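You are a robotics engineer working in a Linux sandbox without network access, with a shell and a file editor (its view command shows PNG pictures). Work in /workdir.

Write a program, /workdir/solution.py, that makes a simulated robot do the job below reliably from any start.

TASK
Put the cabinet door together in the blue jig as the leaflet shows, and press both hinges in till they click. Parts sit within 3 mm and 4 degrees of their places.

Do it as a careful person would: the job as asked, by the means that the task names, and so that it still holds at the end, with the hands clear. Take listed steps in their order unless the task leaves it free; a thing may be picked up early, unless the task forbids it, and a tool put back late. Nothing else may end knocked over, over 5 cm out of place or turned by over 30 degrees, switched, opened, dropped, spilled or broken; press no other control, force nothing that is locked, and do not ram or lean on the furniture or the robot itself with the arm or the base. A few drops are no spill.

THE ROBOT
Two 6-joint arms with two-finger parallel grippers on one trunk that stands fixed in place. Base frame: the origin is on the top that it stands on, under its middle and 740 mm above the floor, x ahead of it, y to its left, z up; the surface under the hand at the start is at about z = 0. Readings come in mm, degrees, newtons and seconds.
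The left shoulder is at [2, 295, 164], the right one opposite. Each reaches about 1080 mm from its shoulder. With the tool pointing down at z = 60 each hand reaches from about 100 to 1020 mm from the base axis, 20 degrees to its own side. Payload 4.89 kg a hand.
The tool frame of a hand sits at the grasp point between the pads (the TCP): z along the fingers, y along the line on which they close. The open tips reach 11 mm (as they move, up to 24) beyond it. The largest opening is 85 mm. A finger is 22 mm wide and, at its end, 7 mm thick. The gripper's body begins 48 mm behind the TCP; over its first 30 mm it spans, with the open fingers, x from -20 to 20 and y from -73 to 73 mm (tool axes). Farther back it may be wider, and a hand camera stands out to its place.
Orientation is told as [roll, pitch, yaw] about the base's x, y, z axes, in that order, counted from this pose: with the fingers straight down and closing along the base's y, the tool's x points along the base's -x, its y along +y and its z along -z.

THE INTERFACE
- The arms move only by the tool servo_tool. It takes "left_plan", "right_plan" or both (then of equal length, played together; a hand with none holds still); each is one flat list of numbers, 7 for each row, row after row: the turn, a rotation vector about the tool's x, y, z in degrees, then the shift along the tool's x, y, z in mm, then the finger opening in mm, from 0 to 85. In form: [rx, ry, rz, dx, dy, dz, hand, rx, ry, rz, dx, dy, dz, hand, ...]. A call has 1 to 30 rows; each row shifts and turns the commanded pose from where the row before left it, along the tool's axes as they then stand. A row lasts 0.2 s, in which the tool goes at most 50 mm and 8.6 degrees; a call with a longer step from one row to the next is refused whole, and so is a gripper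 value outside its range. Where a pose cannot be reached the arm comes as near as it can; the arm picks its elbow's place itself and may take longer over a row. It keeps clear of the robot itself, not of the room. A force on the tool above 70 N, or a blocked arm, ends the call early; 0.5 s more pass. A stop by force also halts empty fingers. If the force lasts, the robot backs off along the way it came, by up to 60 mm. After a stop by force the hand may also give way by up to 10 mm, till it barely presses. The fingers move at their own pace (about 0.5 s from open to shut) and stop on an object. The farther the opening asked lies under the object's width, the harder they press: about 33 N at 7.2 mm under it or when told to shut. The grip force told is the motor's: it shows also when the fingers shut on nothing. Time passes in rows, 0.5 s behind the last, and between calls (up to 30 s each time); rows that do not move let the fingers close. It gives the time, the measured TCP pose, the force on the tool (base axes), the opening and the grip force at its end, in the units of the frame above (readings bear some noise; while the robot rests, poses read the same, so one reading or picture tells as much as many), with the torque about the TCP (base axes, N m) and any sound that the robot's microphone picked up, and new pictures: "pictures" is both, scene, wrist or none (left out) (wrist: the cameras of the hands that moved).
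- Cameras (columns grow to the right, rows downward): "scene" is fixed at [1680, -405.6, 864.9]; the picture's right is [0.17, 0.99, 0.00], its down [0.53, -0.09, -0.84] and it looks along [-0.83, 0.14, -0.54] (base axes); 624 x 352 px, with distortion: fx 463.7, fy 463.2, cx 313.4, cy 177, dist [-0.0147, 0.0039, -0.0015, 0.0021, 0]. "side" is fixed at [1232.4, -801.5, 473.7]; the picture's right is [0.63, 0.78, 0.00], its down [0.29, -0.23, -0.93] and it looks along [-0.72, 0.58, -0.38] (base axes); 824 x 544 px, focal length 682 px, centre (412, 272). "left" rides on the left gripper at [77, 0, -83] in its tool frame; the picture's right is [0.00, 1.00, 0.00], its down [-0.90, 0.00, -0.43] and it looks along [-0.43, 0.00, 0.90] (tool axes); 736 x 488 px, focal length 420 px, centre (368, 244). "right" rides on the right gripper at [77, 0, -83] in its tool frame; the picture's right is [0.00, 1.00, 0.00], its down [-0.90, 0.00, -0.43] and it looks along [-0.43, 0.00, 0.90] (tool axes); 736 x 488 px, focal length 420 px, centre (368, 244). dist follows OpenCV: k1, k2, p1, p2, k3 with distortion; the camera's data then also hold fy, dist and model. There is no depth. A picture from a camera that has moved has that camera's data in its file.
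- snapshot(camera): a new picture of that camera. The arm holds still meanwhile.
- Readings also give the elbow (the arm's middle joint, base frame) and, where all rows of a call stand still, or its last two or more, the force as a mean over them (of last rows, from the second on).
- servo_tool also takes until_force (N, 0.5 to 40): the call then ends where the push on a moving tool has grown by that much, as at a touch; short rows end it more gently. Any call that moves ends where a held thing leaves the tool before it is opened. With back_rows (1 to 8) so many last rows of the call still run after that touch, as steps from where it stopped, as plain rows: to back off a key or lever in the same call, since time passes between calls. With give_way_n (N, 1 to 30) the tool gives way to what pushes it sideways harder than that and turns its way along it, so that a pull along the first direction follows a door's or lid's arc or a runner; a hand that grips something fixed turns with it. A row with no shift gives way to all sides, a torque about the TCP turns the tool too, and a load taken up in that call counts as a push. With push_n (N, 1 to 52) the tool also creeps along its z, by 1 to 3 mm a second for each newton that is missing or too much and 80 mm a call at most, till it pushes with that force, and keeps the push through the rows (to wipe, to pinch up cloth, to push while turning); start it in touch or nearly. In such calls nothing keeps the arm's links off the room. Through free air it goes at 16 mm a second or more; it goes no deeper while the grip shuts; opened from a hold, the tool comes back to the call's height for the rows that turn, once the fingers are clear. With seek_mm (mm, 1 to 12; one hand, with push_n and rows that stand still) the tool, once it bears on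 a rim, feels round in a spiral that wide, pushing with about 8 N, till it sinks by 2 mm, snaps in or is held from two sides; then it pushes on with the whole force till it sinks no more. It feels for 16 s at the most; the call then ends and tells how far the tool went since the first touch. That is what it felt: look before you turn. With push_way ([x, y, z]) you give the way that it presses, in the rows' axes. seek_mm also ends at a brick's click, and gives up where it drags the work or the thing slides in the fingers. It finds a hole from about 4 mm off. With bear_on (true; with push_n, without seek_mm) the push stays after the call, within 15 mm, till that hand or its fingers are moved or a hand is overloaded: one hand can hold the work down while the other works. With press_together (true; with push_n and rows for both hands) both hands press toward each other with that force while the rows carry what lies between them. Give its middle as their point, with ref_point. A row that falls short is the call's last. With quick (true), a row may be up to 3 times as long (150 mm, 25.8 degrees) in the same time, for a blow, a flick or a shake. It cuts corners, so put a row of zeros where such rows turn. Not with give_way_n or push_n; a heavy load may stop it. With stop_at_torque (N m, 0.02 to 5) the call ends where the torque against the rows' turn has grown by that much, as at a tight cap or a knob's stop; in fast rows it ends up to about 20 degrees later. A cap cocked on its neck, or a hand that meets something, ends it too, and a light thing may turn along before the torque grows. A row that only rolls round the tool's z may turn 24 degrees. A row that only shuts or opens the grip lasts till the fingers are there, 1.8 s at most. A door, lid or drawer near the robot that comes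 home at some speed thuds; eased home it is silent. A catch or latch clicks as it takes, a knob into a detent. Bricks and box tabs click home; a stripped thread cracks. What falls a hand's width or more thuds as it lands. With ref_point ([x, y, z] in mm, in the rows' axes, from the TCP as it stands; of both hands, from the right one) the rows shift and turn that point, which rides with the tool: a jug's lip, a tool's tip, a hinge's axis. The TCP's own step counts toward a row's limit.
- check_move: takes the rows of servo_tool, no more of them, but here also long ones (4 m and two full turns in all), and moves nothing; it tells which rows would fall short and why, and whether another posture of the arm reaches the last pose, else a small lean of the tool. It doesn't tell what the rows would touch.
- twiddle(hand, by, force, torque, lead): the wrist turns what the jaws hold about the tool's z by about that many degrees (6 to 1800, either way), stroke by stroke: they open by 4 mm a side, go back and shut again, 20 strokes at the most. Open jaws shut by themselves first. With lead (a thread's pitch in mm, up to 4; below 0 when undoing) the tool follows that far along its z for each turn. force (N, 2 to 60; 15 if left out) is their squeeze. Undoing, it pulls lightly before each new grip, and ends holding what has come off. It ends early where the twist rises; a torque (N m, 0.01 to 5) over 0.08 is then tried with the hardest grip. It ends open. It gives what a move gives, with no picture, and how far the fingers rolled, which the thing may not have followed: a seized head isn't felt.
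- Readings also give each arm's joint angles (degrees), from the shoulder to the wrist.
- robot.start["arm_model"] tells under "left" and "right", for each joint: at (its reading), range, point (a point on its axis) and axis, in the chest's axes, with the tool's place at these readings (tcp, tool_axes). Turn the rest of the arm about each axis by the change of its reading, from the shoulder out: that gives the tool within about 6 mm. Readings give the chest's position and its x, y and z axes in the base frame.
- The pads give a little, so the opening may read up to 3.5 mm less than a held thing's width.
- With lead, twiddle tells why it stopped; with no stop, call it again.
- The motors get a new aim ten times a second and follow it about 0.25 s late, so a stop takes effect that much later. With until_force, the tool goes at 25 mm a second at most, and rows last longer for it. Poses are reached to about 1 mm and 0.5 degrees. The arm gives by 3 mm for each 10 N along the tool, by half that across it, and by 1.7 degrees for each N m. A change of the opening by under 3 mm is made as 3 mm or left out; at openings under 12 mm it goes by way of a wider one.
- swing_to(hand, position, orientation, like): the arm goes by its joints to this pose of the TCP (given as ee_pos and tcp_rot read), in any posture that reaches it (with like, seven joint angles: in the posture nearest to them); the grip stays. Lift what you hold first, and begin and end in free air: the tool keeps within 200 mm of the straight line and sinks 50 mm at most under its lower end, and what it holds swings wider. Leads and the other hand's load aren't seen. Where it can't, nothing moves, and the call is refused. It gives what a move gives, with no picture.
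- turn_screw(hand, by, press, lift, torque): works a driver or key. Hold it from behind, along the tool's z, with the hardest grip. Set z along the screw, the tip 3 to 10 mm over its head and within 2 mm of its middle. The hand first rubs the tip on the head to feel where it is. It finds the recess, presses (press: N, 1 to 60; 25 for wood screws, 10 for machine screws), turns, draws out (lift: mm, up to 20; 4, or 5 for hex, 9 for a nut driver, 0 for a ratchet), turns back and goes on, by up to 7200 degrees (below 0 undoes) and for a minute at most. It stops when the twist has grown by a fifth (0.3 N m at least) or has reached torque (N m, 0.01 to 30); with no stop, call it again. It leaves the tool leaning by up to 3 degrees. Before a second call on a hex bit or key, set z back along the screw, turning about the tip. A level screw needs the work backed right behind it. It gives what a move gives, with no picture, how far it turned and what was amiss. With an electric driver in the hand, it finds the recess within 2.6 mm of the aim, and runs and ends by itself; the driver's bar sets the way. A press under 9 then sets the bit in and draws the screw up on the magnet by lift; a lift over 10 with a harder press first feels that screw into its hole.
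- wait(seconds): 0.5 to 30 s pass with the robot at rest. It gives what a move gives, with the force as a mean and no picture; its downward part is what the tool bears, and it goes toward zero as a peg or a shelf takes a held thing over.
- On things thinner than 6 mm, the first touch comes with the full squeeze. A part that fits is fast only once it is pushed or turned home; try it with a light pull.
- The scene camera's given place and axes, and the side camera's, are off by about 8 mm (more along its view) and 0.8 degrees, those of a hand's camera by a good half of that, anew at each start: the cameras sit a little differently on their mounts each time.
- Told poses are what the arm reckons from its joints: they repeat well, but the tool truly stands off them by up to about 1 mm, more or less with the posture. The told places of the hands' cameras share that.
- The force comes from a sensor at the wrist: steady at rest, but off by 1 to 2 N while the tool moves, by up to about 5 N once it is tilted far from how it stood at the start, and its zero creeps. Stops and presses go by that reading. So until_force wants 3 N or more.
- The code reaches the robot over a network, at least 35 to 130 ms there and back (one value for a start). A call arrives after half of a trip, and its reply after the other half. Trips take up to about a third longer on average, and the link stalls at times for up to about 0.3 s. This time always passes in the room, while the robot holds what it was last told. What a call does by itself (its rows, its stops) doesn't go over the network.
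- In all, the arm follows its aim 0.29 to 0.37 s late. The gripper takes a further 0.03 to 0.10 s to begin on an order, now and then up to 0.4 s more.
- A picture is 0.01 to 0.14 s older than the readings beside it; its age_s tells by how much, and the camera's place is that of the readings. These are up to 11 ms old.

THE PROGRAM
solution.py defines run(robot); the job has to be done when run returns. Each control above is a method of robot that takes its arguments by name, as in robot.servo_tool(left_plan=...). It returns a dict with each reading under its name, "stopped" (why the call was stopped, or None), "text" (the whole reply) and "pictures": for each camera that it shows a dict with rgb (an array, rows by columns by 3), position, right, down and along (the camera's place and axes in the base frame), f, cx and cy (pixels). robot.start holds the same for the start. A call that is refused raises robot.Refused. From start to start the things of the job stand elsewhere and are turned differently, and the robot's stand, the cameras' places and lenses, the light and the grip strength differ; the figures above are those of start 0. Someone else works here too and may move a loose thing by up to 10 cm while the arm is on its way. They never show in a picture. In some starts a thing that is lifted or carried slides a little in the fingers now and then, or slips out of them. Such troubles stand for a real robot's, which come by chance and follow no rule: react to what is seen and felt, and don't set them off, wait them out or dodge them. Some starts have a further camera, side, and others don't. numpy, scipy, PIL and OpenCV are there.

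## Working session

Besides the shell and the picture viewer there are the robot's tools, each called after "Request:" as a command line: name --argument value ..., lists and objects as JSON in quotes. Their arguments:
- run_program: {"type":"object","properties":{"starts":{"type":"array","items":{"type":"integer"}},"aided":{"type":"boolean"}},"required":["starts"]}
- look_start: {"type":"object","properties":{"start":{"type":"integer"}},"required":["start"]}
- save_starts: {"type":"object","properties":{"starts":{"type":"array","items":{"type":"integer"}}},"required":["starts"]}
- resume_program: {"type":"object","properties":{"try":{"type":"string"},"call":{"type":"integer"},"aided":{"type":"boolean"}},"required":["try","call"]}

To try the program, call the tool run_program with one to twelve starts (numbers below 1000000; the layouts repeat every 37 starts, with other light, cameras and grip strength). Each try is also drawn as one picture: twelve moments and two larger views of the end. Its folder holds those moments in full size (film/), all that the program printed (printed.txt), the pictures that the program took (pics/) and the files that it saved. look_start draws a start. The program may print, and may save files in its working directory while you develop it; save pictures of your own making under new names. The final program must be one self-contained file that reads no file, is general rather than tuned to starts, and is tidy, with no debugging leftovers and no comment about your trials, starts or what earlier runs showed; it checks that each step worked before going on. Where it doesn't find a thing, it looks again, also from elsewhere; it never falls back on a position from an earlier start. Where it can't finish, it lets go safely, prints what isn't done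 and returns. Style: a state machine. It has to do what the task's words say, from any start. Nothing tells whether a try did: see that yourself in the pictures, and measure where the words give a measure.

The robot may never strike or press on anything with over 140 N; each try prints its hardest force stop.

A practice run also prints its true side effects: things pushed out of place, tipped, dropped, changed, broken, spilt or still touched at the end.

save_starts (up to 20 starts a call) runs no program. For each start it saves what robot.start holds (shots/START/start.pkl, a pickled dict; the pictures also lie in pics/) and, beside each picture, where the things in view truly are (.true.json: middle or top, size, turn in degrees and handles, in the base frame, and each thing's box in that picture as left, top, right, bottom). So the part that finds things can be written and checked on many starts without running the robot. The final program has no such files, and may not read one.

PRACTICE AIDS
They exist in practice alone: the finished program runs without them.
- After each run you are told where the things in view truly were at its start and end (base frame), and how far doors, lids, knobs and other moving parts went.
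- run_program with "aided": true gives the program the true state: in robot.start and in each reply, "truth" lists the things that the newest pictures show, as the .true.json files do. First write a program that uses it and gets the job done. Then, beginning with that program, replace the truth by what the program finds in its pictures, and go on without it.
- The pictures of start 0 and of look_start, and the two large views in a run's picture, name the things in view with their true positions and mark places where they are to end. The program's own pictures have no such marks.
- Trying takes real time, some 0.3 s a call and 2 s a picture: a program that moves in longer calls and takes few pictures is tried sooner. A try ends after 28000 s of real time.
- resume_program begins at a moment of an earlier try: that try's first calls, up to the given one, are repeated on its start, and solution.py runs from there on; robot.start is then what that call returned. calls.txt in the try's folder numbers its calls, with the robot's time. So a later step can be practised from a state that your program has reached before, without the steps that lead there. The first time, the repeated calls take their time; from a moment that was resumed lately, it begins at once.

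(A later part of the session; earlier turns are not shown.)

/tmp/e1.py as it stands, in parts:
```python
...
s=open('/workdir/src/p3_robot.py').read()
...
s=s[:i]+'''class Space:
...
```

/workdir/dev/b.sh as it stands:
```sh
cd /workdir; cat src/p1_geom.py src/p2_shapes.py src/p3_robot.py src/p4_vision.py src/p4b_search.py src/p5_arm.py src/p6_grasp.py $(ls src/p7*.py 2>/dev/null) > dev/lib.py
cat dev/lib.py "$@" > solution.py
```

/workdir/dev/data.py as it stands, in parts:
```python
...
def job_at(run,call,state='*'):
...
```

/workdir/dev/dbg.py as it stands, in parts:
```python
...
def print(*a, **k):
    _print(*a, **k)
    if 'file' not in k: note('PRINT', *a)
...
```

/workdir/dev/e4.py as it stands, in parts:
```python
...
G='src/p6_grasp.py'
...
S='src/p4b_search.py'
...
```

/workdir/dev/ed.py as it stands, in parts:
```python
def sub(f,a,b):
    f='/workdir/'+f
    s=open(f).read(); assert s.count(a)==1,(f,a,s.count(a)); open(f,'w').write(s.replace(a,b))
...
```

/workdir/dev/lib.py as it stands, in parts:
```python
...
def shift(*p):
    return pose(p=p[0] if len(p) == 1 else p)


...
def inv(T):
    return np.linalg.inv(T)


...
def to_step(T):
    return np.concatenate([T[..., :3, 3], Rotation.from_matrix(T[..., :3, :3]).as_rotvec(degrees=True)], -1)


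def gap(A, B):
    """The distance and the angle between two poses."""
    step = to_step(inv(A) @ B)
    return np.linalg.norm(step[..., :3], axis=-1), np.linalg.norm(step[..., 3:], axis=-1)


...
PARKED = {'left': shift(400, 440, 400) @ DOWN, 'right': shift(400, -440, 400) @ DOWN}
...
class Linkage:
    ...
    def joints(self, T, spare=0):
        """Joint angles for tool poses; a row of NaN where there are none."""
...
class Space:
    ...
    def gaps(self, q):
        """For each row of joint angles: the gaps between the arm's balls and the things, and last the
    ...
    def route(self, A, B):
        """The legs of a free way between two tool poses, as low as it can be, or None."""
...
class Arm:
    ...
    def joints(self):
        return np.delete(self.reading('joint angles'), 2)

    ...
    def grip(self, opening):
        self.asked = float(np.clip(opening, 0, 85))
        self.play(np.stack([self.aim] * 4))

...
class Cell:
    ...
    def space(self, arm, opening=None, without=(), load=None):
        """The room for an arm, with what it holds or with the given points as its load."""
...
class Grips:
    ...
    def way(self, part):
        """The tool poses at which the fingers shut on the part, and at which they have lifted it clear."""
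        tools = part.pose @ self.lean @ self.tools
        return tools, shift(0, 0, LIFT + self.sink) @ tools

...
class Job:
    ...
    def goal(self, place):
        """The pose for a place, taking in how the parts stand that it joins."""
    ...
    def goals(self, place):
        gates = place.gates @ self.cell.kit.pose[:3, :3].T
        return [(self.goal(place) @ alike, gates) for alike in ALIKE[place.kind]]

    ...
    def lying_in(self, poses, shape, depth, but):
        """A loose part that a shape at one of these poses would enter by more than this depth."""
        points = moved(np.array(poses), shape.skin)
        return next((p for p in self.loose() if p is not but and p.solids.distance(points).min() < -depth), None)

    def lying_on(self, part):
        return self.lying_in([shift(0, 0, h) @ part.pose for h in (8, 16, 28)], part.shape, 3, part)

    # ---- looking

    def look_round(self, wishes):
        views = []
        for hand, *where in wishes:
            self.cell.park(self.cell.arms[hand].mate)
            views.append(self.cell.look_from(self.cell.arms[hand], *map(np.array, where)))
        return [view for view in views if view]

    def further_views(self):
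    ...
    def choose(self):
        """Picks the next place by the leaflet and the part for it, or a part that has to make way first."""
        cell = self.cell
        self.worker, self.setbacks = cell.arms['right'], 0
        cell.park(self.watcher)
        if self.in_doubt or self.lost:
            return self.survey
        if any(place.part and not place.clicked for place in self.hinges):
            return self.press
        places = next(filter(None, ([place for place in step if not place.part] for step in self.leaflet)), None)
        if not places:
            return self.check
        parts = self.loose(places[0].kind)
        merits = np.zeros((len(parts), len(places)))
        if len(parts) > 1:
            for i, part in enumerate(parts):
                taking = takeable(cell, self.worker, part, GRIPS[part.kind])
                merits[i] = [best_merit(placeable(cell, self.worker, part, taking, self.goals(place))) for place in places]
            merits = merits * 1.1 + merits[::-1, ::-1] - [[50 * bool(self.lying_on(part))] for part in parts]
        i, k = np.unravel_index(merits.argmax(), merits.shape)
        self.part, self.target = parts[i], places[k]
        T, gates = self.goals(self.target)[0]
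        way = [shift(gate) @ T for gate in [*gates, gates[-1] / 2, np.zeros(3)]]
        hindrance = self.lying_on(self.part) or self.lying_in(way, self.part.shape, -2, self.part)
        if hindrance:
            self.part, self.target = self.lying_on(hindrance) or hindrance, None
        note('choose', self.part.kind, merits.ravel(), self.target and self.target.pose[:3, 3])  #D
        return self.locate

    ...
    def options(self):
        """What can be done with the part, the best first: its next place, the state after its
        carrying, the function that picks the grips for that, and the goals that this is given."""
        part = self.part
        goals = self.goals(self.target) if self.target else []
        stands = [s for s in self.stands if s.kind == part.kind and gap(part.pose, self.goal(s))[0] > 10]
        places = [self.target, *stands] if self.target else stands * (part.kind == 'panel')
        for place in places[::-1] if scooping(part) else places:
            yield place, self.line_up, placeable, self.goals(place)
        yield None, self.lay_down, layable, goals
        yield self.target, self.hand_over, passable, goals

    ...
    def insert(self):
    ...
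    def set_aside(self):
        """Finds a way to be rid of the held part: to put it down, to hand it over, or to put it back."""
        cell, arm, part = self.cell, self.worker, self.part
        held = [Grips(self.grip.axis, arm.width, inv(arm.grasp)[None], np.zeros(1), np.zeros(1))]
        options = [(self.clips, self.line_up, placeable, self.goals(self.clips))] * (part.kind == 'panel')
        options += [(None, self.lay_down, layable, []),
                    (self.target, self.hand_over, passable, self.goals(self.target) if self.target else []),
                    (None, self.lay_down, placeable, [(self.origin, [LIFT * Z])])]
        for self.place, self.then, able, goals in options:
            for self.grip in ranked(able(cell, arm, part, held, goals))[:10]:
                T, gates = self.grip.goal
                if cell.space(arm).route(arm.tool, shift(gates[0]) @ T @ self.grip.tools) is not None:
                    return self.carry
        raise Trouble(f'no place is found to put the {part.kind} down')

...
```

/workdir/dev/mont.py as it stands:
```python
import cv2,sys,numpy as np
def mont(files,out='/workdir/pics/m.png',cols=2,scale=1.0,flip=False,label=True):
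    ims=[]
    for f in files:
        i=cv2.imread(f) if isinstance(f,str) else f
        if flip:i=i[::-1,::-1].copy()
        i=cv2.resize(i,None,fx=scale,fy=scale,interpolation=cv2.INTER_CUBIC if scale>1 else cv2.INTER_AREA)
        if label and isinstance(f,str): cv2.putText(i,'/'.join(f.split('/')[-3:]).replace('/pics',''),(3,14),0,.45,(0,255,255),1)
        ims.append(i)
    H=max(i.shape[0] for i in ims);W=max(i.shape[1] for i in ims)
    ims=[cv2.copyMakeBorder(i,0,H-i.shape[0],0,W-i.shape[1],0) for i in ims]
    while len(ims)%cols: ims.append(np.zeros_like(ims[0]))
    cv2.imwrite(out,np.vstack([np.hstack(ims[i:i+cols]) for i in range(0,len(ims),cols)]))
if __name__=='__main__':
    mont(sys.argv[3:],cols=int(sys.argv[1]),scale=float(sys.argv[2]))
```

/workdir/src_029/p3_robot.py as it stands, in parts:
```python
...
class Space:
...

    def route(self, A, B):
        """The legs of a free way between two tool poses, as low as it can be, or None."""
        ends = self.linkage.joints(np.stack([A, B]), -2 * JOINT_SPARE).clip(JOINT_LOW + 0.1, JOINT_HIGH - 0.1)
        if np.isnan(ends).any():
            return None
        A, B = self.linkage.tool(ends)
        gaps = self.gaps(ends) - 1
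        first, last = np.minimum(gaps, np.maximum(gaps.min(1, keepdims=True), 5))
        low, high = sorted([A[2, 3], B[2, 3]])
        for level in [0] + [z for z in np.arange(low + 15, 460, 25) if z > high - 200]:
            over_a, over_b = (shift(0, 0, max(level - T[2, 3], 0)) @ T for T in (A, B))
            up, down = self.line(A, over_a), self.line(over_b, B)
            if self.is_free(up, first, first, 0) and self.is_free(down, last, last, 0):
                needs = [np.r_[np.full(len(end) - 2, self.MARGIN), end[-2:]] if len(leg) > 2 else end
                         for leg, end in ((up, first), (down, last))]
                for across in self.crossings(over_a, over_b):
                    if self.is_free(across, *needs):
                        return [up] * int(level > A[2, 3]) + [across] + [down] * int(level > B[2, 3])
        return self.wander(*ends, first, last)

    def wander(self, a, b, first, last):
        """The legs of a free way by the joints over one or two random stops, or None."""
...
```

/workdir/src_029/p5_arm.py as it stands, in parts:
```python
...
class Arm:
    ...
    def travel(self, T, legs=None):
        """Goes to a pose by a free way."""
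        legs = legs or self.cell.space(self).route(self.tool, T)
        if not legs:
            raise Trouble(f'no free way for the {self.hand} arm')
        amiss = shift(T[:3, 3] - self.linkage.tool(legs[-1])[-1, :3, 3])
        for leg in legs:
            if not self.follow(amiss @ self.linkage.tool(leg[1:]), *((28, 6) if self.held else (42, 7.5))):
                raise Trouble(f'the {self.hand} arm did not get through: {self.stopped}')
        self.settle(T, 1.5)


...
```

```bash
cd /workdir; for s in 0 1 2 3 4 5 6 7 8 11 13 16; do echo "=== $s"; grep "^DROP\|^plan\|^gripped\|^scooped\|^measured\|^again\|^PRINT\|^released\|^drag\|^missing\|^   panel" runs/030_start$s/log.txt | grep -v "on purpose" | awk '/DROP/{f=1} f' | awk '/^DROP/{print; p=0; next} /^   panel/{if(!p) print substr($0,1,80); p=1; next} /^plan/{ if ($0 !~ /\[0. 0. 0.\]$/) print substr($0,1,150); next} /^gripped/{printf "%s ", $1 " " $2; next} /^scooped/{printf "%s\n", $0; next} /^measured/{print substr($0,1,68); next} {print substr($0,1,90)}'; done | cut -c1-170
```

```text
=== 0
DROP [ 295.59   35.49  178.8    -2.02   -4.94 -179.87]
   panel [282.9  65.2  84.5] x [ 1. -0. -0.] up [-0.   -0.43  0.9 ] sup 0.95 725
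gripped 6.00 measured [-0.23  1.08  0.98  0.07  0.07  0.52] sup 0.89 173 kit 0.84
measured [ 0.56 -0.27  0.09  0.03 -0.13 -0.3 ] sup 0.88 307 kit 0.81
released [ 0.42 -0.1   0.69 -0.22  0.12 -0.07] 0.86
gripped 6.00 DROP [218.44  16.89 220.28   2.26   7.49   0.65]
   panel [341.1  99.4  28.6] x [-0.06 -0.98  0.21] up [ 0.21  0.98 -0.02] sup 0.
plan right hand_over 0.98 39.60 [115.4   0.   51. ] [-1.  0. -0.] [-0.  0.  1.] [ 253.85    7.34  206.31  -25.12   29.39 -148.92] [ 0.  0. 26.]
gripped 10.00 scooped 6.00
measured [-0.4   0.24  0.76  0.28  0.67 -0.4 ] sup 0.78 389 kit 0.87
PRINT take: no free way for the left arm
=== 1
DROP [250.92  22.18 212.15  -0.81   1.16  -1.97]
   panel [269.4  27.  123.2] x [-0.78  0.05  0.62] up [0.62 0.05 0.78] sup 0.96 
gripped 5.90 measured [ 0.96  0.83  0.45  0.14 -0.24 -0.06] sup 0.95 146 kit 0.79
measured [-0.02  0.34  0.08 -0.37  0.15  0.07] sup 0.86 276 kit 0.79
released [ 0.99  0.37  0.01 -0.34 -0.25 -0.11] 0.84
gripped 5.90 DROP [268.27  24.04 207.06  -2.75   1.73   0.76]
   panel [275.6  90.   33.4] x [ 1.    0.08 -0.01] up [-0.01  0.99  0.14] sup 0.
plan right line_up 1.71 39.60 [-0.   0.  66.4] [ 0.  0. -1.] [-1.  0. -0.] [295.   40.   73.5   0.   -0.    0. ] [-34.   0.   0.]
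gripped 15.60 scooped 5.90
measured [-1.29  3.59  2.9   1.32  1.61 -0.66] sup 0.95 138 kit 0.79
measured [ 0.23  0.34 -0.17 -0.17 -0.15 -0.22] sup 0.79 304 kit 0.79
released [ 0.76  0.23  0.76 -0.07 -0.36  0.19] 0.79
gripped 5.90 DROP [221.27  18.23 222.05   1.11  -6.55   1.8 ]
   panel [348.7  13.3 114. ] x [-0. -0.  1.] up [ 1. -0.  0.] sup 0.93 642 cover
gripped 5.90 measured [ 0.78 -0.51 -2.1  -0.03  0.41  0.01] sup 1.00 179 kit 0.83
measured [-0.69  0.21  0.22  0.08 -0.1  -0.18] sup 0.98 329 kit 0.81
released [ 0.34  0.37  0.24  0.21 -0.06  0.13] 0.97
=== 2
DROP [ 296.95   44.53  246.17    1.49    5.1  -179.55]
   panel [334.2  40.4  74. ] x [-1.  0. -0.] up [-0. -0.  1.] sup 0.91 922 cover
gripped 6.10 DROP [ 332.19   39.89  299.61    4.86    3.3  -177.94]
   panel [337.   36.9  74.1] x [-1. -0. -0.] up [-0.   -0.06  1.  ] sup 0.96 907
gripped 6.10 DROP [344.68  38.55 231.26  -8.21  -6.25 178.65]
   panel [344.3 -29.4  34.5] x [-1.   -0.02 -0.  ] up [-0.    1.    0.05] sup 0.
plan right line_up -1.46 35.60 [-69.8    0.   -72.13] [-0.5   0.    0.87] [0.87 0.   0.5 ] [295.   40.   73.5   0.  180.   -0. ] [42.  0.  0.]
gripped 16.70 scooped 6.10
measured [ 0.    1.98 -2.52 -0.99  0.71  0.36] sup 0.96 164 kit 0.82
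measured [-0.18 -0.13 -0.43  0.14 -0.13  0.01] sup 0.96 313 kit 0.82
released [-0.8   0.59  0.58  0.38 -0.06  0.05] 0.63
=== 3
DROP [ 294.94   40.38  227.62    0.13   -4.56 -178.12]
   panel [294.5  36.8  74. ] x [ 1. -0.  0.] up [0.   0.07 1.  ] sup 0.95 973 co
gripped 6.10 DROP [301.45  31.6  179.07   0.52  -1.3    0.41]
   panel [310.2  31.5  96.1] x [-1.   -0.02 -0.  ] up [-0. -0.  1.] sup 0.93 990
gripped 6.10 measured [-0.42  1.17  0.98 -0.23  0.05  0.31] sup 0.90 156 kit 0.88
measured [ 0.04 -0.11 -1.    0.1  -0.09 -0.07] sup 0.85 309 kit 0.85
released [-0.55 -0.56  0.13 -0.33 -0.03 -0.04] 0.96
gripped 6.10 DROP [291.36  39.1  136.35   0.79   0.42   1.43]
   panel [289.6  40.4  73.8] x [-1.  0. -0.] up [-0. -0.  1.] sup 0.92 973 cover
=== 4
DROP [260.73  30.7  207.97   1.89  -1.16   1.49]
   panel [276.2  26.4 121.6] x [ 0.8   0.03 -0.59] up [-0.59  0.04  0.8 ] sup 0.
gripped 6.10 measured [ 0.39  0.58  0.83 -0.08 -0.17 -0.12] sup 0.92 175 kit 0.77
measured [-0.31  0.03  0.24  0.06  0.01  0.03] sup 0.84 321 kit 0.83
released [ 0.05 -0.2  -0.57 -0.24 -0.05  0.34] 0.74
gripped 6.10 DROP [266.    33.05 207.36   0.32  -1.8    0.03]
   panel [280.2  36.5 120.7] x [-0.81  0.02  0.58] up [0.58 0.04 0.81] sup 0.90 
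gripped 6.10 measured [-0.18  0.14 -0.42  0.1   0.05  0.08] sup 0.98 164 kit 0.77
measured [-0.1   0.52  0.24 -0.36 -0.07 -0.16] sup 0.87 359 kit 0.82
released [-0.69  0.55  0.78  0.22 -0.06 -0.28] 0.89
gripped 6.10 DROP [293.74  42.17 164.36   0.48   0.96  -0.1 ]
   panel [291.8  40.1  73.7] x [-1.  0. -0.] up [-0. -0.  1.] sup 0.95 1026 cove
=== 5
DROP [289.29  36.63 170.02   3.99   7.85 179.76]
   panel [282.2  97.9  29.1] x [ 1.    0.02 -0.  ] up [-0.    0.98  0.22] sup 0.
plan right line_up 2.03 39.60 [-0.   0.  66.4] [ 0.  0. -1.] [-1.  0. -0.] [295.   40.   73.5  -0.    0.   -0. ] [-26.   0.   0.]
gripped 12.10 scooped 5.90
measured [ 0.86  2.16 -0.52  1.36  0.1   0.04] sup 0.93 199 kit 0.80
measured [ 0.06  0.17  0.01 -0.02 -0.16 -0.02] sup 0.86 315 kit 0.81
released [ 0.25  0.83  0.21 -0.18  0.03  0.07] 0.58
gripped 5.90 DROP [296.62  43.62 136.96  -0.86  -3.77   0.29]
   panel [300.9  38.2  73.9] x [-1.  0. -0.] up [-0.   -0.04  1.  ] sup 0.95 884
gripped 5.90 DROP [ 294.12   34.69  275.89    0.61    3.72 -179.6 ]
   panel [340.1  43.2  74. ] x [-1.  0. -0.] up [-0.    0.06  1.  ] sup 0.96 858
=== 6
DROP [245.59  17.81 213.53  -5.24   0.15  -2.27]
   panel [224.6   7.1  69.3] x [0.95 0.3  0.  ] up [ 0.   -0.4   0.92] sup 0.96 
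gripped 5.90 measured [-0.99  0.08  1.31  0.14 -0.15  0.17] sup 0.97 140 kit 0.79
measured [ 0.32 -0.44  0.19 -0.01 -0.03 -0.04] sup 0.97 304 kit 0.76
released [-0.02  0.16  0.42  0.14 -0.06 -0.01] 0.96
gripped 5.90 DROP [295.02  43.93 255.89   2.04  -0.81   0.1 ]
   panel [292.4  20.2  85.9] x [ 1.  0. -0.] up [-0.    0.34  0.94] sup 0.95 932
PRINT take: no free way for the right arm
again the panel is not made out
gripped 5.90 measured [ 0.57 -0.14  1.63  0.03  0.18 -0.35] sup 0.93 174 kit 0.79
measured [ 0.14 -0.41  0.23  0.02  0.08  0.11] sup 0.88 296 kit 0.83
released [-0.09  0.16  0.73 -0.12 -0.09  0.24] 0.83
=== 7
DROP [ 293.58   43.2   149.01    0.78    2.2  -178.31]
   panel [310.3   3.9  36.4] x [-0.91 -0.41 -0.02] up [-0.02  1.    0.05] sup 0.
plan right line_up -0.96 35.60 [-69.8    0.    63.13] [-0.5   0.   -0.87] [-0.87  0.    0.5 ] [295.   40.   73.5  -0.   -0.   -0. ] [-42.   0.   0.]
gripped 23.20 scooped 6.00
measured [  5.13   1.87  21.09   1.14 -11.34  -0.85] sup 0.93 140 ki
measured [-1.68  1.85 -0.85  0.94  0.45  0.92] sup 0.96 307 kit 0.84
released [ 0.77  0.2   0.13 -0.16  0.12  0.14] 0.92
gripped 6.00 DROP [296.03  43.95 163.88   2.54  -1.15   0.79]
   panel [314.5 -24.3  40.6] x [ 1.   -0.03  0.06] up [ 0.06  1.   -0.05] sup 0.
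plan right line_up 0.87 39.60 [  6.32   0.   -65.57] [-0.26  0.    0.97] [0.97 0.   0.26] [295.   40.   73.5 180.   -0.    0. ] [42.  0.  0.]
gripped 20.40 scooped 6.00
measured [-3.15  0.62 -2.26 -0.36 -1.19 -0.57] sup 0.77 162 kit 0.78
measured [ 2.51  2.24 -2.66 -1.46  0.66  1.  ] sup 0.88 325 kit 0.81
released [ 0.24  0.36  0.61 -0.02  0.14  0.16] 0.83
=== 8
DROP [ 289.57   36.87  227.61   -2.14   -2.83 -178.62]
   panel [286.3  42.6  74. ] x [1. 0. 0.] up [ 0.   -0.05  1.  ] sup 0.94 912 co
gripped 6.00 DROP [181.61  10.94 230.17  -0.02  -0.06   0.14]
   panel [193.   12.4  84.5] x [ 0.99 -0.   -0.1 ] up [-0.1   0.    0.99] sup 0.
gripped 6.00 measured [ 1.16  1.05  1.48  0.5  -0.05  0.01] sup 0.92 145 kit 0.75
measured [-0.12  0.05 -0.57 -0.03  0.04 -0.01] sup 0.93 325 kit 0.65
released [ 0.38 -0.54  0.53 -0.32 -0.1   0.18] 0.99
gripped 6.00 DROP [188.7   13.39 228.72   0.99  -8.35   0.27]
   panel [199.3  13.7  84. ] x [-0.99  0.    0.1 ] up [ 0.1  -0.    0.99] sup 0.
gripped 6.00 measured [ 0.93  0.78  1.32  0.25 -0.23  0.01] sup 0.99 160 kit 0.69
measured [-0.26  0.26  0.02 -0.13  0.14  0.12] sup 0.93 330 kit 0.72
released [-0.53  0.06  0.53  0.03 -0.05  0.42] 0.92
=== 11
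DROP [ 296.31   44.    198.18    2.03    4.61 -179.44]
   panel [315.1   5.6  80.3] x [1. 0. 0.] up [0.   0.59 0.81] sup 0.96 814 cover
gripped 6.10 measured [ 0.1   1.03  0.65 -0.01  0.24  0.37] sup 0.97 139 kit 0.74
measured [ 0.78 -0.18 -0.47 -0.   -0.09 -0.2 ] sup 0.99 252 kit 0.74
released [ 0.75  0.68 -0.51 -0.47  0.02 -0.04] 0.79
gripped 6.10 DROP [195.07  16.03 231.19   0.43  -1.25   1.9 ]
   panel [174.8  -3.5  71. ] x [-0.99 -0.15  0.  ] up [0.   0.33 0.94] sup 0.89 
gripped 6.10 measured [ 0.87  0.23  0.28 -0.28  0.32 -0.03] sup 0.99 128 kit 0.76
measured [ 0.21  0.2   0.43  0.1  -0.03  0.15] sup 0.81 320 kit 0.73
released [ 0.01 -0.12  0.09 -0.   -0.03 -0.08] 0.74
gripped 6.10 DROP [297.5   34.47 168.33  -4.44   7.17   1.34]
   panel [280.2 107.1  27.4] x [ 1.    0.03 -0.  ] up [-0.    0.98  0.21] sup 0.
plan right line_up 1.94 39.60 [-0.   0.  66.4] [ 0.  0. -1.] [-1.  0. -0.] [295.   40.   73.5   0.   -0.    0. ] [-26.   0.   0.]
gripped 11.60 scooped 6.10
measured [-0.5   4.08 -0.82  1.39 -1.19  0.26] sup 0.93 179 kit 0.78
measured [ 0.53  0.09  0.03  0.25 -0.12 -0.15] sup 0.91 366 kit 0.77
released [-0.89  0.3   0.44  0.19 -0.01 -0.11] 0.46
PRINT release: the panel has not stayed in its place
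=== 13
DROP [ 292.31   42.25  144.51   -5.73   -2.83 -178.42]
   panel [290.   43.4  73.6] x [-1. -0.  0.] up [0.   0.06 1.  ] sup 0.97 983 co
gripped 6.10 DROP [ 292.42   38.08  204.21   -1.97  -13.83 -178.63]
   panel [280.3  88.2  30.5] x [-1.   -0.05  0.01] up [ 0.01  0.97 -0.23] sup 0.
plan right line_up 2.03 39.60 [  0.    0.  -66.4] [0. 0. 1.] [1. 0. 0.] [295.   40.   73.5 180.    0.   -0. ] [26.  0.  0.]
gripped 12.80 scooped 6.10
measured [-2.56  1.61 -1.91 -0.69 -1.41 -0.63] sup 0.97 167 kit 0.79
measured [ 0.18  0.09  0.02 -0.03 -0.03  0.03] sup 0.97 312 kit 0.80
released [ 0.8  -0.01  0.13 -0.17  0.18  0.21] 0.95
gripped 6.10 PRINT carry: the panel slipped in the right hand
gripped 6.10 DROP [297.88  40.63 263.76  -4.73  -8.81 179.36]
   panel [295.6  -8.   44.1] x [ 0.99 -0.13  0.02] up [0.02 1.   0.1 ] sup 0.97 
plan right line_up 1.55 35.60 [-0.   0.  66.4] [ 0.  0. -1.] [-1.  0. -0.] [295.   40.   73.5   0.    0.   -0. ] [-26.   0.   0.]
gripped 12.00 scooped 6.10
measured [-1.24  2.25  2.31  1.09 -0.19 -0.17] sup 0.97 165 kit 0.75
measured [ 0.04  0.1  -0.01  0.33 -0.08 -0.03] sup 0.92 301 kit 0.78
released [ 0.08  0.43  0.31 -0.06 -0.12 -0.08] 0.79
=== 16
DROP [ 287.71   47.95  314.87   -4.98    2.87 -179.03]
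   panel [277.4 150.   18.2] x [ 1.    0.09 -0.01] up [-0.01  0.98  0.21] sup 0.
plan right line_up 0.47 39.60 [-35.    0.   75.4] [ 0.  0. -1.] [1. 0. 0.] [295.   40.   73.5   0.    0.    0. ] [-42.   0.   0.]
gripped 11.50 scooped 5.90
measured [-0.01  2.46  0.7   1.56 -1.4   0.51] sup 0.95 181 kit 0.72
measured [-0.09 -0.28  0.3  -0.08 -0.13 -0.15] sup 0.95 328 kit 0.74
released [-1.03 -0.27  0.65 -0.03 -0.01 -0.38] 0.95
gripped 5.90 DROP [281.94  43.96 296.98   2.85  -0.76  -0.09]
   panel [348.8 -31.8  34.8] x [-1.   -0.08 -0.01] up [-0.01  1.    0.05] sup 0.
plan right line_up -0.62 35.60 [-63.68   0.   -74.57] [-0.26  0.    0.97] [0.97 0.   0.26] [295.   40.   73.5 180.    0.    0. ] [34.  0.  0.]
gripped 11.50 scooped 5.90
measured [-0.29  2.39 -4.   -1.05  0.96 -0.18] sup 0.97 168 kit 0.71
measured [-0.12 -0.02  0.1   0.13 -0.03  0.03] sup 0.97 357 kit 0.73
released [-0.81 -0.06  0.51  0.03  0.08  0.12] 0.92
gripped 5.90 DROP [294.9   33.6  179.64  -5.74  -0.85  -0.05]
   panel [312.1 150.6  22.4] x [ 1.   -0.05  0.  ] up [0.   0.95 0.31] sup 0.94 
plan right line_up 1.98 35.60 [-35.    0.   66.4] [ 0.  0. -1.] [1. 0. 0.] [295.   40.   73.5  -0.    0.    0. ] [-10.   0.   0.]
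gripped 6.70 scooped 5.90
measured [ 1.65  3.27  2.15  1.56 -0.13 -0.02] sup 0.90 138 kit 0.70
measured [-0.61  0.1  -0.07 -0.08  0.13  0.3 ] sup 0.85 300 kit 0.69
again the panel does not go home
measured [ 0.29 -0.17 -0.16 -0.09 -0.19 -0.13] sup 0.87 353 kit 0.76
measured [ 0.26  0.03  0.29  0.05 -0.21 -0.1 ] sup 0.91 338 kit 0.77
again the panel does not go home
measured [-0.24 -0.22 -0.16 -0.01  0.2   0.08] sup 0.95 261 kit 0.78
measured [ 0.22  0.32  0.13 -0.12  0.01 -0.21] sup 0.96 317 kit 0.74
again the panel does not go home
measured [ 0.23 -0.45  0.36  0.14  0.    0.21] sup 0.91 263 kit 0.76
measured [-0.57  0.17 -1.04  0.01  0.01  0.11] sup 0.83 336 kit 0.74
again the panel does not go home
measured [ 0.62 -0.23  0.17 -0.18  0.01  0.12] sup 0.84 305 kit 0.72
measured [ 0.25 -0.21  0.09 -0.04  0.03 -0.01] sup 0.87 317 kit 0.73
again the panel does not go home
PRINT insert: the panel does not go home
measured [-2.63  0.17 -3.63 -0.1   3.31  0.11] sup 0.94 178 kit 0.70
measured [ 0.23  0.29  0.14 -0.04  0.05 -0.06] sup 0.92 328 kit 0.71
again the panel does not go home
measured [-0.08 -0.37 -0.33  0.31 -0.09 -0.1 ] sup 0.95 289 kit 0.73
measured [ 0.18  0.13 -0.22 -0.06 -0.03  0.17] sup 0.90 365 kit 0.73
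again the panel does not go home
measured [ 0.03  0.33  0.04  0.14 -0.03 -0.07] sup 0.95 316 kit 0.73
measured [-0.29 -0.03 -0.24 -0.08 -0.07 -0.06] sup 0.91 351 kit 0.73
released [-0.09 -0.54  0.37 -0.2   0.12  0.04] 0.86
```

```bash
cd /workdir; tail -22 runs/030_start0/log.txt | cut -c1-200; echo; grep -n "no free way" -B6 -A3 runs/030_start6/log.txt | cut -c1-200; echo; grep -n "does not go home" -m1 -B45 runs/030_start16/log.txt | cut -c1-170; grep "^   hinge" runs/030_start16/log.txt | cut -c1-120
```

```text
   rail [-336.7   -6.8   22. ] x [-0.65  0.76  0.01] up [0.01 1.   0.  ] sup 0.93 1689 cover 0
   rail [-228.7   59.4   28.2] x [-0.78 -0.59 -0.22] up [-0.22  0.98  0.01] sup 0.93 1284 cover 0
   hinge [ 235.1 -109.7   26.8] x [0. 1. 0.] up [0.   0.01 1.  ] sup 0.88 1540 cover 0
   hinge [ 382.2 -131.3   31.5] x [-0.64 -0.6  -0.48] up [-0.48 -0.39  0.79] sup 0.87 1120 cover 0
STATE choose 534.90 205
STATE locate 534.90 205
   panel [340.1  98.8  27.7] x [-0.06 -0.98  0.21] up [ 0.21  0.98 -0.02] sup 0.95 332 cover 1.00
STATE plan 583.60 211
plan right hand_over 0.98 39.60 [115.4   0.   51. ] [-1.  0. -0.] [-0.  0.  1.] [ 253.85    7.34  206.31  -25.12   29.39 -148.92] [ 0.  0. 26.]
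STATE take 583.60 211
there panel 0.96 190.32 0.99 [-0.75  0.97 -0.02 -0.13  0.17  0.12]
there panel 0.69 140.19 0.99 [-0.29  0.81 -0.24 -0.09 -0.05  0.13]
gripped 10.00 [-1.9 -3.2  5.3] [-0.08  0.11  0.56 -0.41  0.32  0.1 ]
scooped 6.00
STATE carry 621.20 221
STATE hand_over 629.60 223
weak
jitter [-0.    0.01 -0.    0.01  0.    0.  ]
measured [-0.4   0.24  0.76  0.28  0.67 -0.4 ] sup 0.78 389 kit 0.87 [] []
STATE take 648.30 230
PRINT take: no free way for the left arm
STATE recover 650.20 231

91-STATE choose 431.20 162
92-STATE locate 431.20 162
93-   panel [290.6  20.6  84.1] x [ 1. -0.  0.] up [0.   0.34 0.94] sup 0.73 280 cover 0.94
94-STATE plan 473.10 167
95-plan right line_up 4.57 29.60 [-0.   0.  24.4] [ 0.  0. -1.] [-1.  0. -0.] [295.   40.   73.5   0.    0.   -0. ] [0. 0. 0.]
96-STATE take 473.10 167
97:PRINT take: no free way for the right arm
98-STATE recover 478.00 168
99-STATE survey 478.00 168
100-kit [ 533.59 -257.85    1.58   -0.03   -0.1   134.98] 0.85 [array([ 1.29,  1.09,  1.27,  0.49, -0.44, -0.02]), array([-0.46, -3.38, -1.56,  0.06, -0.31,  0.05])]

148-   bored stile [  -0.1 -124.6   40.9] x [ 1. -0. -0.] up [-0. -0.  1.] sup 0.97 1432 cover 0
149-   rail [-257.5  -84.8   36.3] x [ 0.99  0.16 -0.01] up [-0.01  1.   -0.  ] sup 0.96 1745 cover 0
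150-   rail [-154.1   -3.2   73.6] x [-1.    0.03  0.  ] up [0.   0.22 0.98] sup 0.93 1757 cover 0
151-   hinge [ 235.  -109.5   26.8] x [-0.  1.  0.] up [0.   0.01 1.  ] sup 0.93 1308 cover 0
152-   hinge [313.7  73.3  29. ] x [ 0.88  0.43 -0.2 ] up [-0.2   0.06  0.98] sup 0.80 1190 cover 0
153-STATE choose 658.10 260
154-STATE locate 658.10 260
155-   panel [311.1 150.7  19.8] x [ 1.   -0.06 -0.  ] up [-0.    0.95  0.3 ] sup 0.73 309 cover 1.00
156-STATE plan 695.90 264
157-plan right line_up 1.98 35.60 [-35.    0.   66.4] [ 0.  0. -1.] [1. 0. 0.] [295.   40.   73.5  -0.    0.    0. ] [-10.   0.   0.]
158-STATE take 695.90 264
159-there panel 0.79 133.01 1.00 [-0.88  0.06  0.05 -0.07 -0.46 -0.11]
160-there panel 0.78 121.49 1.00 [-1.14  0.38  1.08 -0.04 -0.27 -0.1 ]
161-gripped 6.70 [-0.6  1.9  4. ] [ 0.01 -1.32  0.22  1.02 -0.12 -0.04]
162-scooped 5.90
163-STATE carry 719.00 274
164-STATE line_up 726.70 277
165-weak
166-jitter [ 1.2   1.27  0.06  1.17 -0.09 -0.35]
167-measured [ 1.65  3.27  2.15  1.56 -0.13 -0.02] sup 0.90 138 kit 0.70 [] []
168-gate [-0.47 -1.09 25.95 -0.33  0.19  0.  ]
169-jitter [-0.04  0.01  0.03 -0.01 -0.02 -0.04]
170-measured [-0.61  0.1  -0.07 -0.08  0.13  0.3 ] sup 0.85 300 kit 0.69 [] []
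171-gate [-1.3  -1.14 25.88 -0.41  0.32  0.3 ]
172-STATE insert 752.70 291
173-steered [ 0.66  0.2  26.95  0.09 -0.28 -0.1 ]
174-lead [ 0.59 -0.02 25.55  0.09 -0.28 -0.1 ] [ 0.28 -0.56  0.8 ] [0.06 0.04 0.02] 0.00
175-lead [ 0.73  0.26 23.75  0.09 -0.28 -0.1 ] [ 0.49 -0.35  0.4 ] [0.06 0.07 0.02] 0.00
176-lead [ 0.73  0.26 22.65  0.09 -0.28 -0.1 ] [ 0.56 -0.85  0.4 ] [0.13 0.08 0.03] 0.00
177-lead [ 0.73  0.26 21.05  0.09 -0.28 -0.1 ] [ 0.64 -0.64  0.2 ] [0.08 0.11 0.05] 0.02
178-lead [ 0.66  0.33 19.75  0.09 -0.28 -0.1 ] [ 0.42 -0.71  0.3 ] [0.07 0.06 0.05] -0.00
179-lead [-0.51 -0.11 17.94 -0.11  0.22  0.  ] [0.28 0.14 0.4 ] [0.1  0.08 0.07] 0.05
180-lead [ 0.28 -0.34 16.1  -0.11  0.12  0.1 ] [0.49 0.07 0.3 ] [0.12 0.02 0.11] -0.05
181-lead [ 0.35 -0.33 14.8  -0.11  0.12  0.  ] [ 0.71 -0.57  0.5 ] [0.16 0.09 0.07] -0.00
182-lead [ 0.28 -0.4  13.7  -0.11  0.12  0.  ] [ 0.49 -0.64  1.1 ] [0.14 0.06 0.06] -0.01
183-   # 303 ["stopped in row 4 (right hand): the force on the tool changed by as much as was asked; the commanded pose now lies on the row's line, as far along as the to
184-lead [ 0.29 -0.62 11.46 -0.11  0.02  0.  ] [ 0.42 -0.28  2.5 ] [ 0.11 -0.05  0.07] -0.11
185-lead [ 0.   -0.26 13.1  -0.11  0.12  0.  ] [ 0.07 -0.21  1.7 ] [ 0.08 -0.    0.03] -0.01
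186-   # 306 ["stopped in row 4 (right hand): the force on the tool changed by as much as was asked; the commanded pose now lies on the row's line, as far along as the to
187-lead [ 0.29 -0.48 11.46 -0.11  0.02  0.  ] [ 0.63 -0.92  2.6 ] [ 0.15 -0.04  0.04] -0.12
188-lead [ 0.29 -0.05 12.66 -0.11  0.02  0.  ] [ 0.56 -0.85  1.4 ] [0.15 0.02 0.06] -0.05
189-   # 309 ["stopped in row 4 (right hand): the force on the tool changed by as much as was asked; the commanded pose now lies on the row's line, as far along as the to
190-lead [ 0.3  -0.34 11.53 -0.11 -0.08  0.1 ] [ 0.49 -0.92  2.2 ] [0.12 0.04 0.01] -0.03
191-   # 311 ["stopped in row 4 (right hand): the force on the tool changed by as much as was asked; the commanded pose now lies on the row's line, as far along as the to
192-lead [ 0.59 -0.42 11.49 -0.11 -0.18  0.1 ] [ 0.14 -0.28  2.2 ] [ 0.08 -0.07  0.03] -0.09
193:again the panel does not go home
   hinge [ 235.  -109.5   26.6] x [-0.  1.  0.] up [0.   0.01 1.  ] sup 0.93 1803 cover 0
   hinge [301.5  98.5  28. ] x [ 0.95  0.02 -0.3 ] up [-0.3  -0.01  0.95] sup 0.85 1022 cover 0
   hinge [ 235.  -109.5   26.8] x [-0.  1. -0.] up [-0.  0.  1.] sup 0.93 1330 cover 0
   hinge [302.   83.8  26.9] x [ 1.    0.08 -0.01] up [-0.01 -0.16  0.99] sup 0.88 1348 cover 0
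   hinge [ 235.  -109.6   27.1] x [-0.  1. -0.] up [-0.    0.01  1.  ] sup 0.94 1312 cover 0
   hinge [306.3  82.4  28.5] x [ 0.95  0.09 -0.29] up [-0.29 -0.01  0.96] sup 0.87 1469 cover 0
   hinge [ 235.  -109.5   26.8] x [-0.  1.  0.] up [0.   0.01 1.  ] sup 0.93 1308 cover 0
   hinge [313.7  73.3  29. ] x [ 0.88  0.43 -0.2 ] up [-0.2   0.06  0.98] sup 0.80 1190 cover 0
   hinge [ 235.  -109.5   27. ] x [-0.  1.  0.] up [0. 0. 1.] sup 0.92 1257 cover 0
   hinge [317.1  73.8  24.2] x [ 1.   -0.03 -0.01] up [-0.01 -0.    1.  ] sup 0.91 515 cover 0
```

```bash
cd /workdir/dev; cat > t25.py <<'EOF'
from data import *
S.CALLS=[0]
for run,call in (('030_start6',167),('030_start0',230)):
    j=job_at(run,call,'take');c=j.cell;p=j.part;K=inv(c.kit.pose);a=j.worker
    tool=j.grip.way(p)[0];T=tool@shift(0,0,-60)
    a.grip(j.grip.openings)
    sp=c.space(a)
    q=a.linkage.joints(np.stack([a.tool,T]));G=sp.gaps(q)
    print(run,a.hand,q.round(0),G.min(1),G.argmin(1),to_step(K@a.tool).round(),to_step(K@T).round())
    for i in range(6):
        t=time.time();r=sp.route(a.tool,T);print(r and len(r),round(time.time()-t,1),end='; ')
    print()
    print('from parked',[bool(sp.route(PARKED[a.hand],T)) for _ in range(4)])
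EOF
OMP_NUM_THREADS=1 python t25.py
```

```text
030_start6 right [[  39.   31.   77.   64.   95. -119.]
 [  38.   10.  103.   94.   92.  -96.]] [20.12 11.9 ] [88 37] [281. -53. 161. -35. 156.  64.] [290.  -8. 163.   0. 177.  31.]
3 0.9; 3 1.0; None 1.0; 3 1.0; 3 0.9; 3 1.0; 
from parked [True, True, True, True]
030_start0 left [[  39.  -11.  110.  119.   83.   96.]
 [  34.  -14.  121.  127.   70. -160.]] [33.63 11.9 ] [47 90] [ 266.  -33.  326. -103. -124.   13.] [ 286.  -16.  281.   37. -154.  -31.]
3 0.8; None 0.8; None 0.8; 3 0.8; None 0.9; None 0.8; 
from parked [False, True, False, True]
```

```bash
cd /workdir; python - <<'EOF'
import sys; sys.path.insert(0,'/workdir/dev')
from ed import *
R='src/p3_robot.py';A='src/p5_arm.py'
sub(R,"    def route(self, A, B):","    def route(self, A, B, tries=1):")
sub(R,"        return self.wander(*ends, first, last)","        return next(filter(None, (self.wander(*ends, first, last) for _ in range(tries))), None)")
sub(A,"self.cell.space(self).route(self.tool, T)\n        if not legs","self.cell.space(self).route(self.tool, T, 12)\n        if not legs")
sub(J,'''        T, gates = self.goals(self.target)[0]
        way = [shift(gate) @ T for gate in [*gates, gates[-1] / 2, np.zeros(3)]]
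        hindrance = self.lying_on(self.part) or self.lying_in(way, self.part.shape, -2, self.part)
''','''        hindrance = self.lying_on(self.part) or self.in_the_way(self.target)
''')
sub(J,'''    # ---- looking
''','''    def in_the_way(self, place):
        """A loose part that keeps the part at hand from a place."""
        T, gates = self.goals(place)[0]
        way = [shift(gate) @ T for gate in [*gates, gates[-1] / 2, np.zeros(3)]]
        return self.lying_in(way, self.part.shape, -2, self.part)

    def free_stands(self):
        """Where the part at hand could be stood, other than where it stands."""
        return [stand for stand in self.stands if stand.kind == self.part.kind
                and gap(self.part.pose, self.goal(stand))[0] > 10 and not self.in_the_way(stand)]

    # ---- looking
''')
sub(J,'''        stands = [s for s in self.stands if s.kind == part.kind and gap(part.pose, self.goal(s))[0] > 10]
        places = [self.target, *stands] if self.target else stands * (part.kind == 'panel')
''','''        places = [self.target, *self.free_stands()] if self.target else self.free_stands() * (part.kind == 'panel')
''')
sub(J,'''        options = [(self.clips, self.line_up, placeable, self.goals(self.clips))] * (part.kind == 'panel')
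''','''        options = [(self.clips, self.line_up, placeable, self.goals(self.clips))] * (self.clips in self.free_stands())
''')
EOF
sh dev/b.sh dev/dbg.py; cat dev/dry.py; cd dev; (OMP_NUM_THREADS=1 python dry.py 0 1 2 4 5 8 > /tmp/dry1.txt 2>&1 & OMP_NUM_THREADS=1 python dry.py 13 16 19 23 25 26 > /tmp/dry2.txt 2>&1; wait); tail -n 30 /tmp/dry1.txt /tmp/dry2.txt | cut -c1-220
```

```text
"""dry run of the whole job on the kinematic fake: dry.py start..."""
from data import *
import fake
def layout(s):
    fs=sorted(glob.glob(f'/workdir/runs/*_start{s}/s*_choose.pkl'),key=lambda f:(-int(f.split('/')[3][:3]),f))
    fs=[f for f in fs if not any(i is not None for i in pickle.load(open(f,'rb'))['fitted'])]
    if fs:
        d=pickle.load(open(fs[0],'rb'));return [Thing('kit',d['kit'])]+[Thing(*p) for p in d['parts']]
    V,kit,_,_=calibrated(s)
    return [kit]+[Thing(*p) for p in pickle.load(open('/workdir/dev/parts.pkl','rb'))[s]]
def dry(s,things,verbose=False):
    j=job_from(s%37 if s%37<27 else 0,things);c=j.cell;j.in_doubt=False
    S.CALLS=[0];S.dump=lambda *a:0;log=[]
    def note(*a):
        if a[0]=='plan': log.append(f'{j.part.kind}:{a[1][0]}:{a[2]}:{a[3]:.1f}')
        if a[0] in('again',): log.append(str(a))
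        if verbose: print(*a)
    S.note=note
    st=c.robot.servo_tool
    def servo(**kw):
        r=st(**kw)
        for h in HANDS:
            if h+'_plan' in kw and kw[h+'_plan'][-1]==0: r[h+'_opening']=(j.grip.width-.5) if c.arms[h].held is None else c.arms[h].width
        return r
    c.robot.servo_tool=servo
    j.is_there=lambda *a:True
    j.fit_door=lambda *a:None
    j.review_door=lambda *a:None
    def locate():
        assert len(c.look_at(j.worker,j.part,2))==2 or log.append('FEWVIEWS') or 1
        return j.plan
    j.locate=locate
    def measure(count,focus=None,ahead=()):
        with j.worker.supposed(j.worker.tool,*ahead):
            if not c.look_at(j.watcher,j.part,count,focus,0.1): log.append('NOVIEW')
    j.measure=measure
    def release():
        j.part.support=1;j.part.pose=j.home;j.worker.grasp=inv(j.worker.tool)@j.home
        return Job.release(j)
    j.release=release
    def press():
        c.clicks=5;return Job.press(j)
    j.press=press
    def survey():
        if log: raise KeyError
        return j.choose
    j.survey=survey
    t=time.time()
    try: j.run()
    except KeyError: log.append('GAVE UP')
    print(s,'%.0fs cpu, %.0fs robot'%(time.time()-t,c.readings['time_s']),' '.join(log),flush=True)
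if __name__=='__main__':
    for s in map(int,sys.argv[1:]): dry(s,layout(s))
==> /tmp/dry1.txt <==
0 44s cpu, 844s robot plain stile:r:line_up:4.3 rail:r:line_up:3.4 rail:r:line_up:2.7 rail:r:line_up:4.2 panel:r:line_up:4.6 bored stile:r:line_up:4.9 hinge:r:line_up:2.9 hinge:r:line_up:1.6
1 33s cpu, 796s robot plain stile:r:line_up:4.3 rail:r:line_up:3.8 rail:r:line_up:1.9 rail:r:line_up:4.2 panel:r:line_up:4.6 bored stile:r:line_up:4.9 hinge:r:line_up:2.5 hinge:r:line_up:2.1
2 40s cpu, 754s robot plain stile:r:line_up:4.3 rail:r:line_up:3.9 rail:r:line_up:2.4 panel:r:line_up:4.6 bored stile:r:line_up:4.9 hinge:r:line_up:2.6 hinge:l:lay_down:7.7 hinge:l:line_up:2.8
4 34s cpu, 757s robot plain stile:r:line_up:4.3 rail:r:line_up:2.5 rail:r:line_up:1.9 panel:r:line_up:4.6 bored stile:r:line_up:4.9 hinge:r:line_up:2.2 hinge:r:lay_down:7.3 hinge:r:line_up:2.2
5 53s cpu, 855s robot plain stile:r:line_up:4.3 rail:r:line_up:3.9 rail:r:line_up:2.4 rail:r:line_up:4.2 panel:r:line_up:4.6 bored stile:r:line_up:4.9 hinge:r:line_up:2.2 hinge:r:lay_down:6.7 hinge:r:line_up:2.3
8 53s cpu, 829s robot plain stile:r:hand_over:2.4 rail:r:line_up:3.3 rail:r:line_up:2.5 panel:r:line_up:4.6 bored stile:r:line_up:4.7 hinge:r:line_up:2.1 hinge:l:lay_down:7.6 hinge:l:line_up:2.8

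==> /tmp/dry2.txt <==
13 54s cpu, 750s robot rail:r:lay_down:10.0 plain stile:r:line_up:4.3 rail:r:line_up:3.9 rail:r:line_up:3.2 panel:r:line_up:4.6 bored stile:r:line_up:4.9 hinge:r:line_up:3.1 hinge:r:line_up:2.1
16 34s cpu, 732s robot plain stile:r:line_up:4.3 rail:r:line_up:3.4 rail:r:line_up:2.5 panel:r:line_up:4.6 bored stile:r:line_up:4.9 hinge:r:line_up:2.6 hinge:l:line_up:1.6
19 43s cpu, 822s robot plain stile:r:line_up:4.3 rail:r:line_up:3.9 rail:l:line_up:2.4 rail:r:line_up:4.2 panel:r:line_up:4.6 bored stile:r:line_up:4.7 hinge:r:line_up:2.1 hinge:l:line_up:2.3
23 52s cpu, 789s robot plain stile:r:line_up:4.3 rail:r:line_up:3.8 rail:r:line_up:2.5 panel:r:line_up:4.6 bored stile:r:line_up:4.9 hinge:r:line_up:2.2 hinge:r:lay_down:7.1 hinge:r:line_up:2.3
25 45s cpu, 771s robot plain stile:r:line_up:4.3 rail:r:line_up:3.8 rail:r:line_up:2.5 panel:r:line_up:4.6 bored stile:r:line_up:4.9 hinge:r:line_up:2.1 hinge:r:lay_down:6.7 hinge:r:line_up:2.3
26 49s cpu, 790s robot plain stile:r:line_up:4.3 rail:r:line_up:3.5 rail:r:line_up:2.5 panel:r:line_up:4.6 bored stile:r:line_up:4.9 hinge:r:line_up:1.2 hinge:l:hand_over:1.1
```

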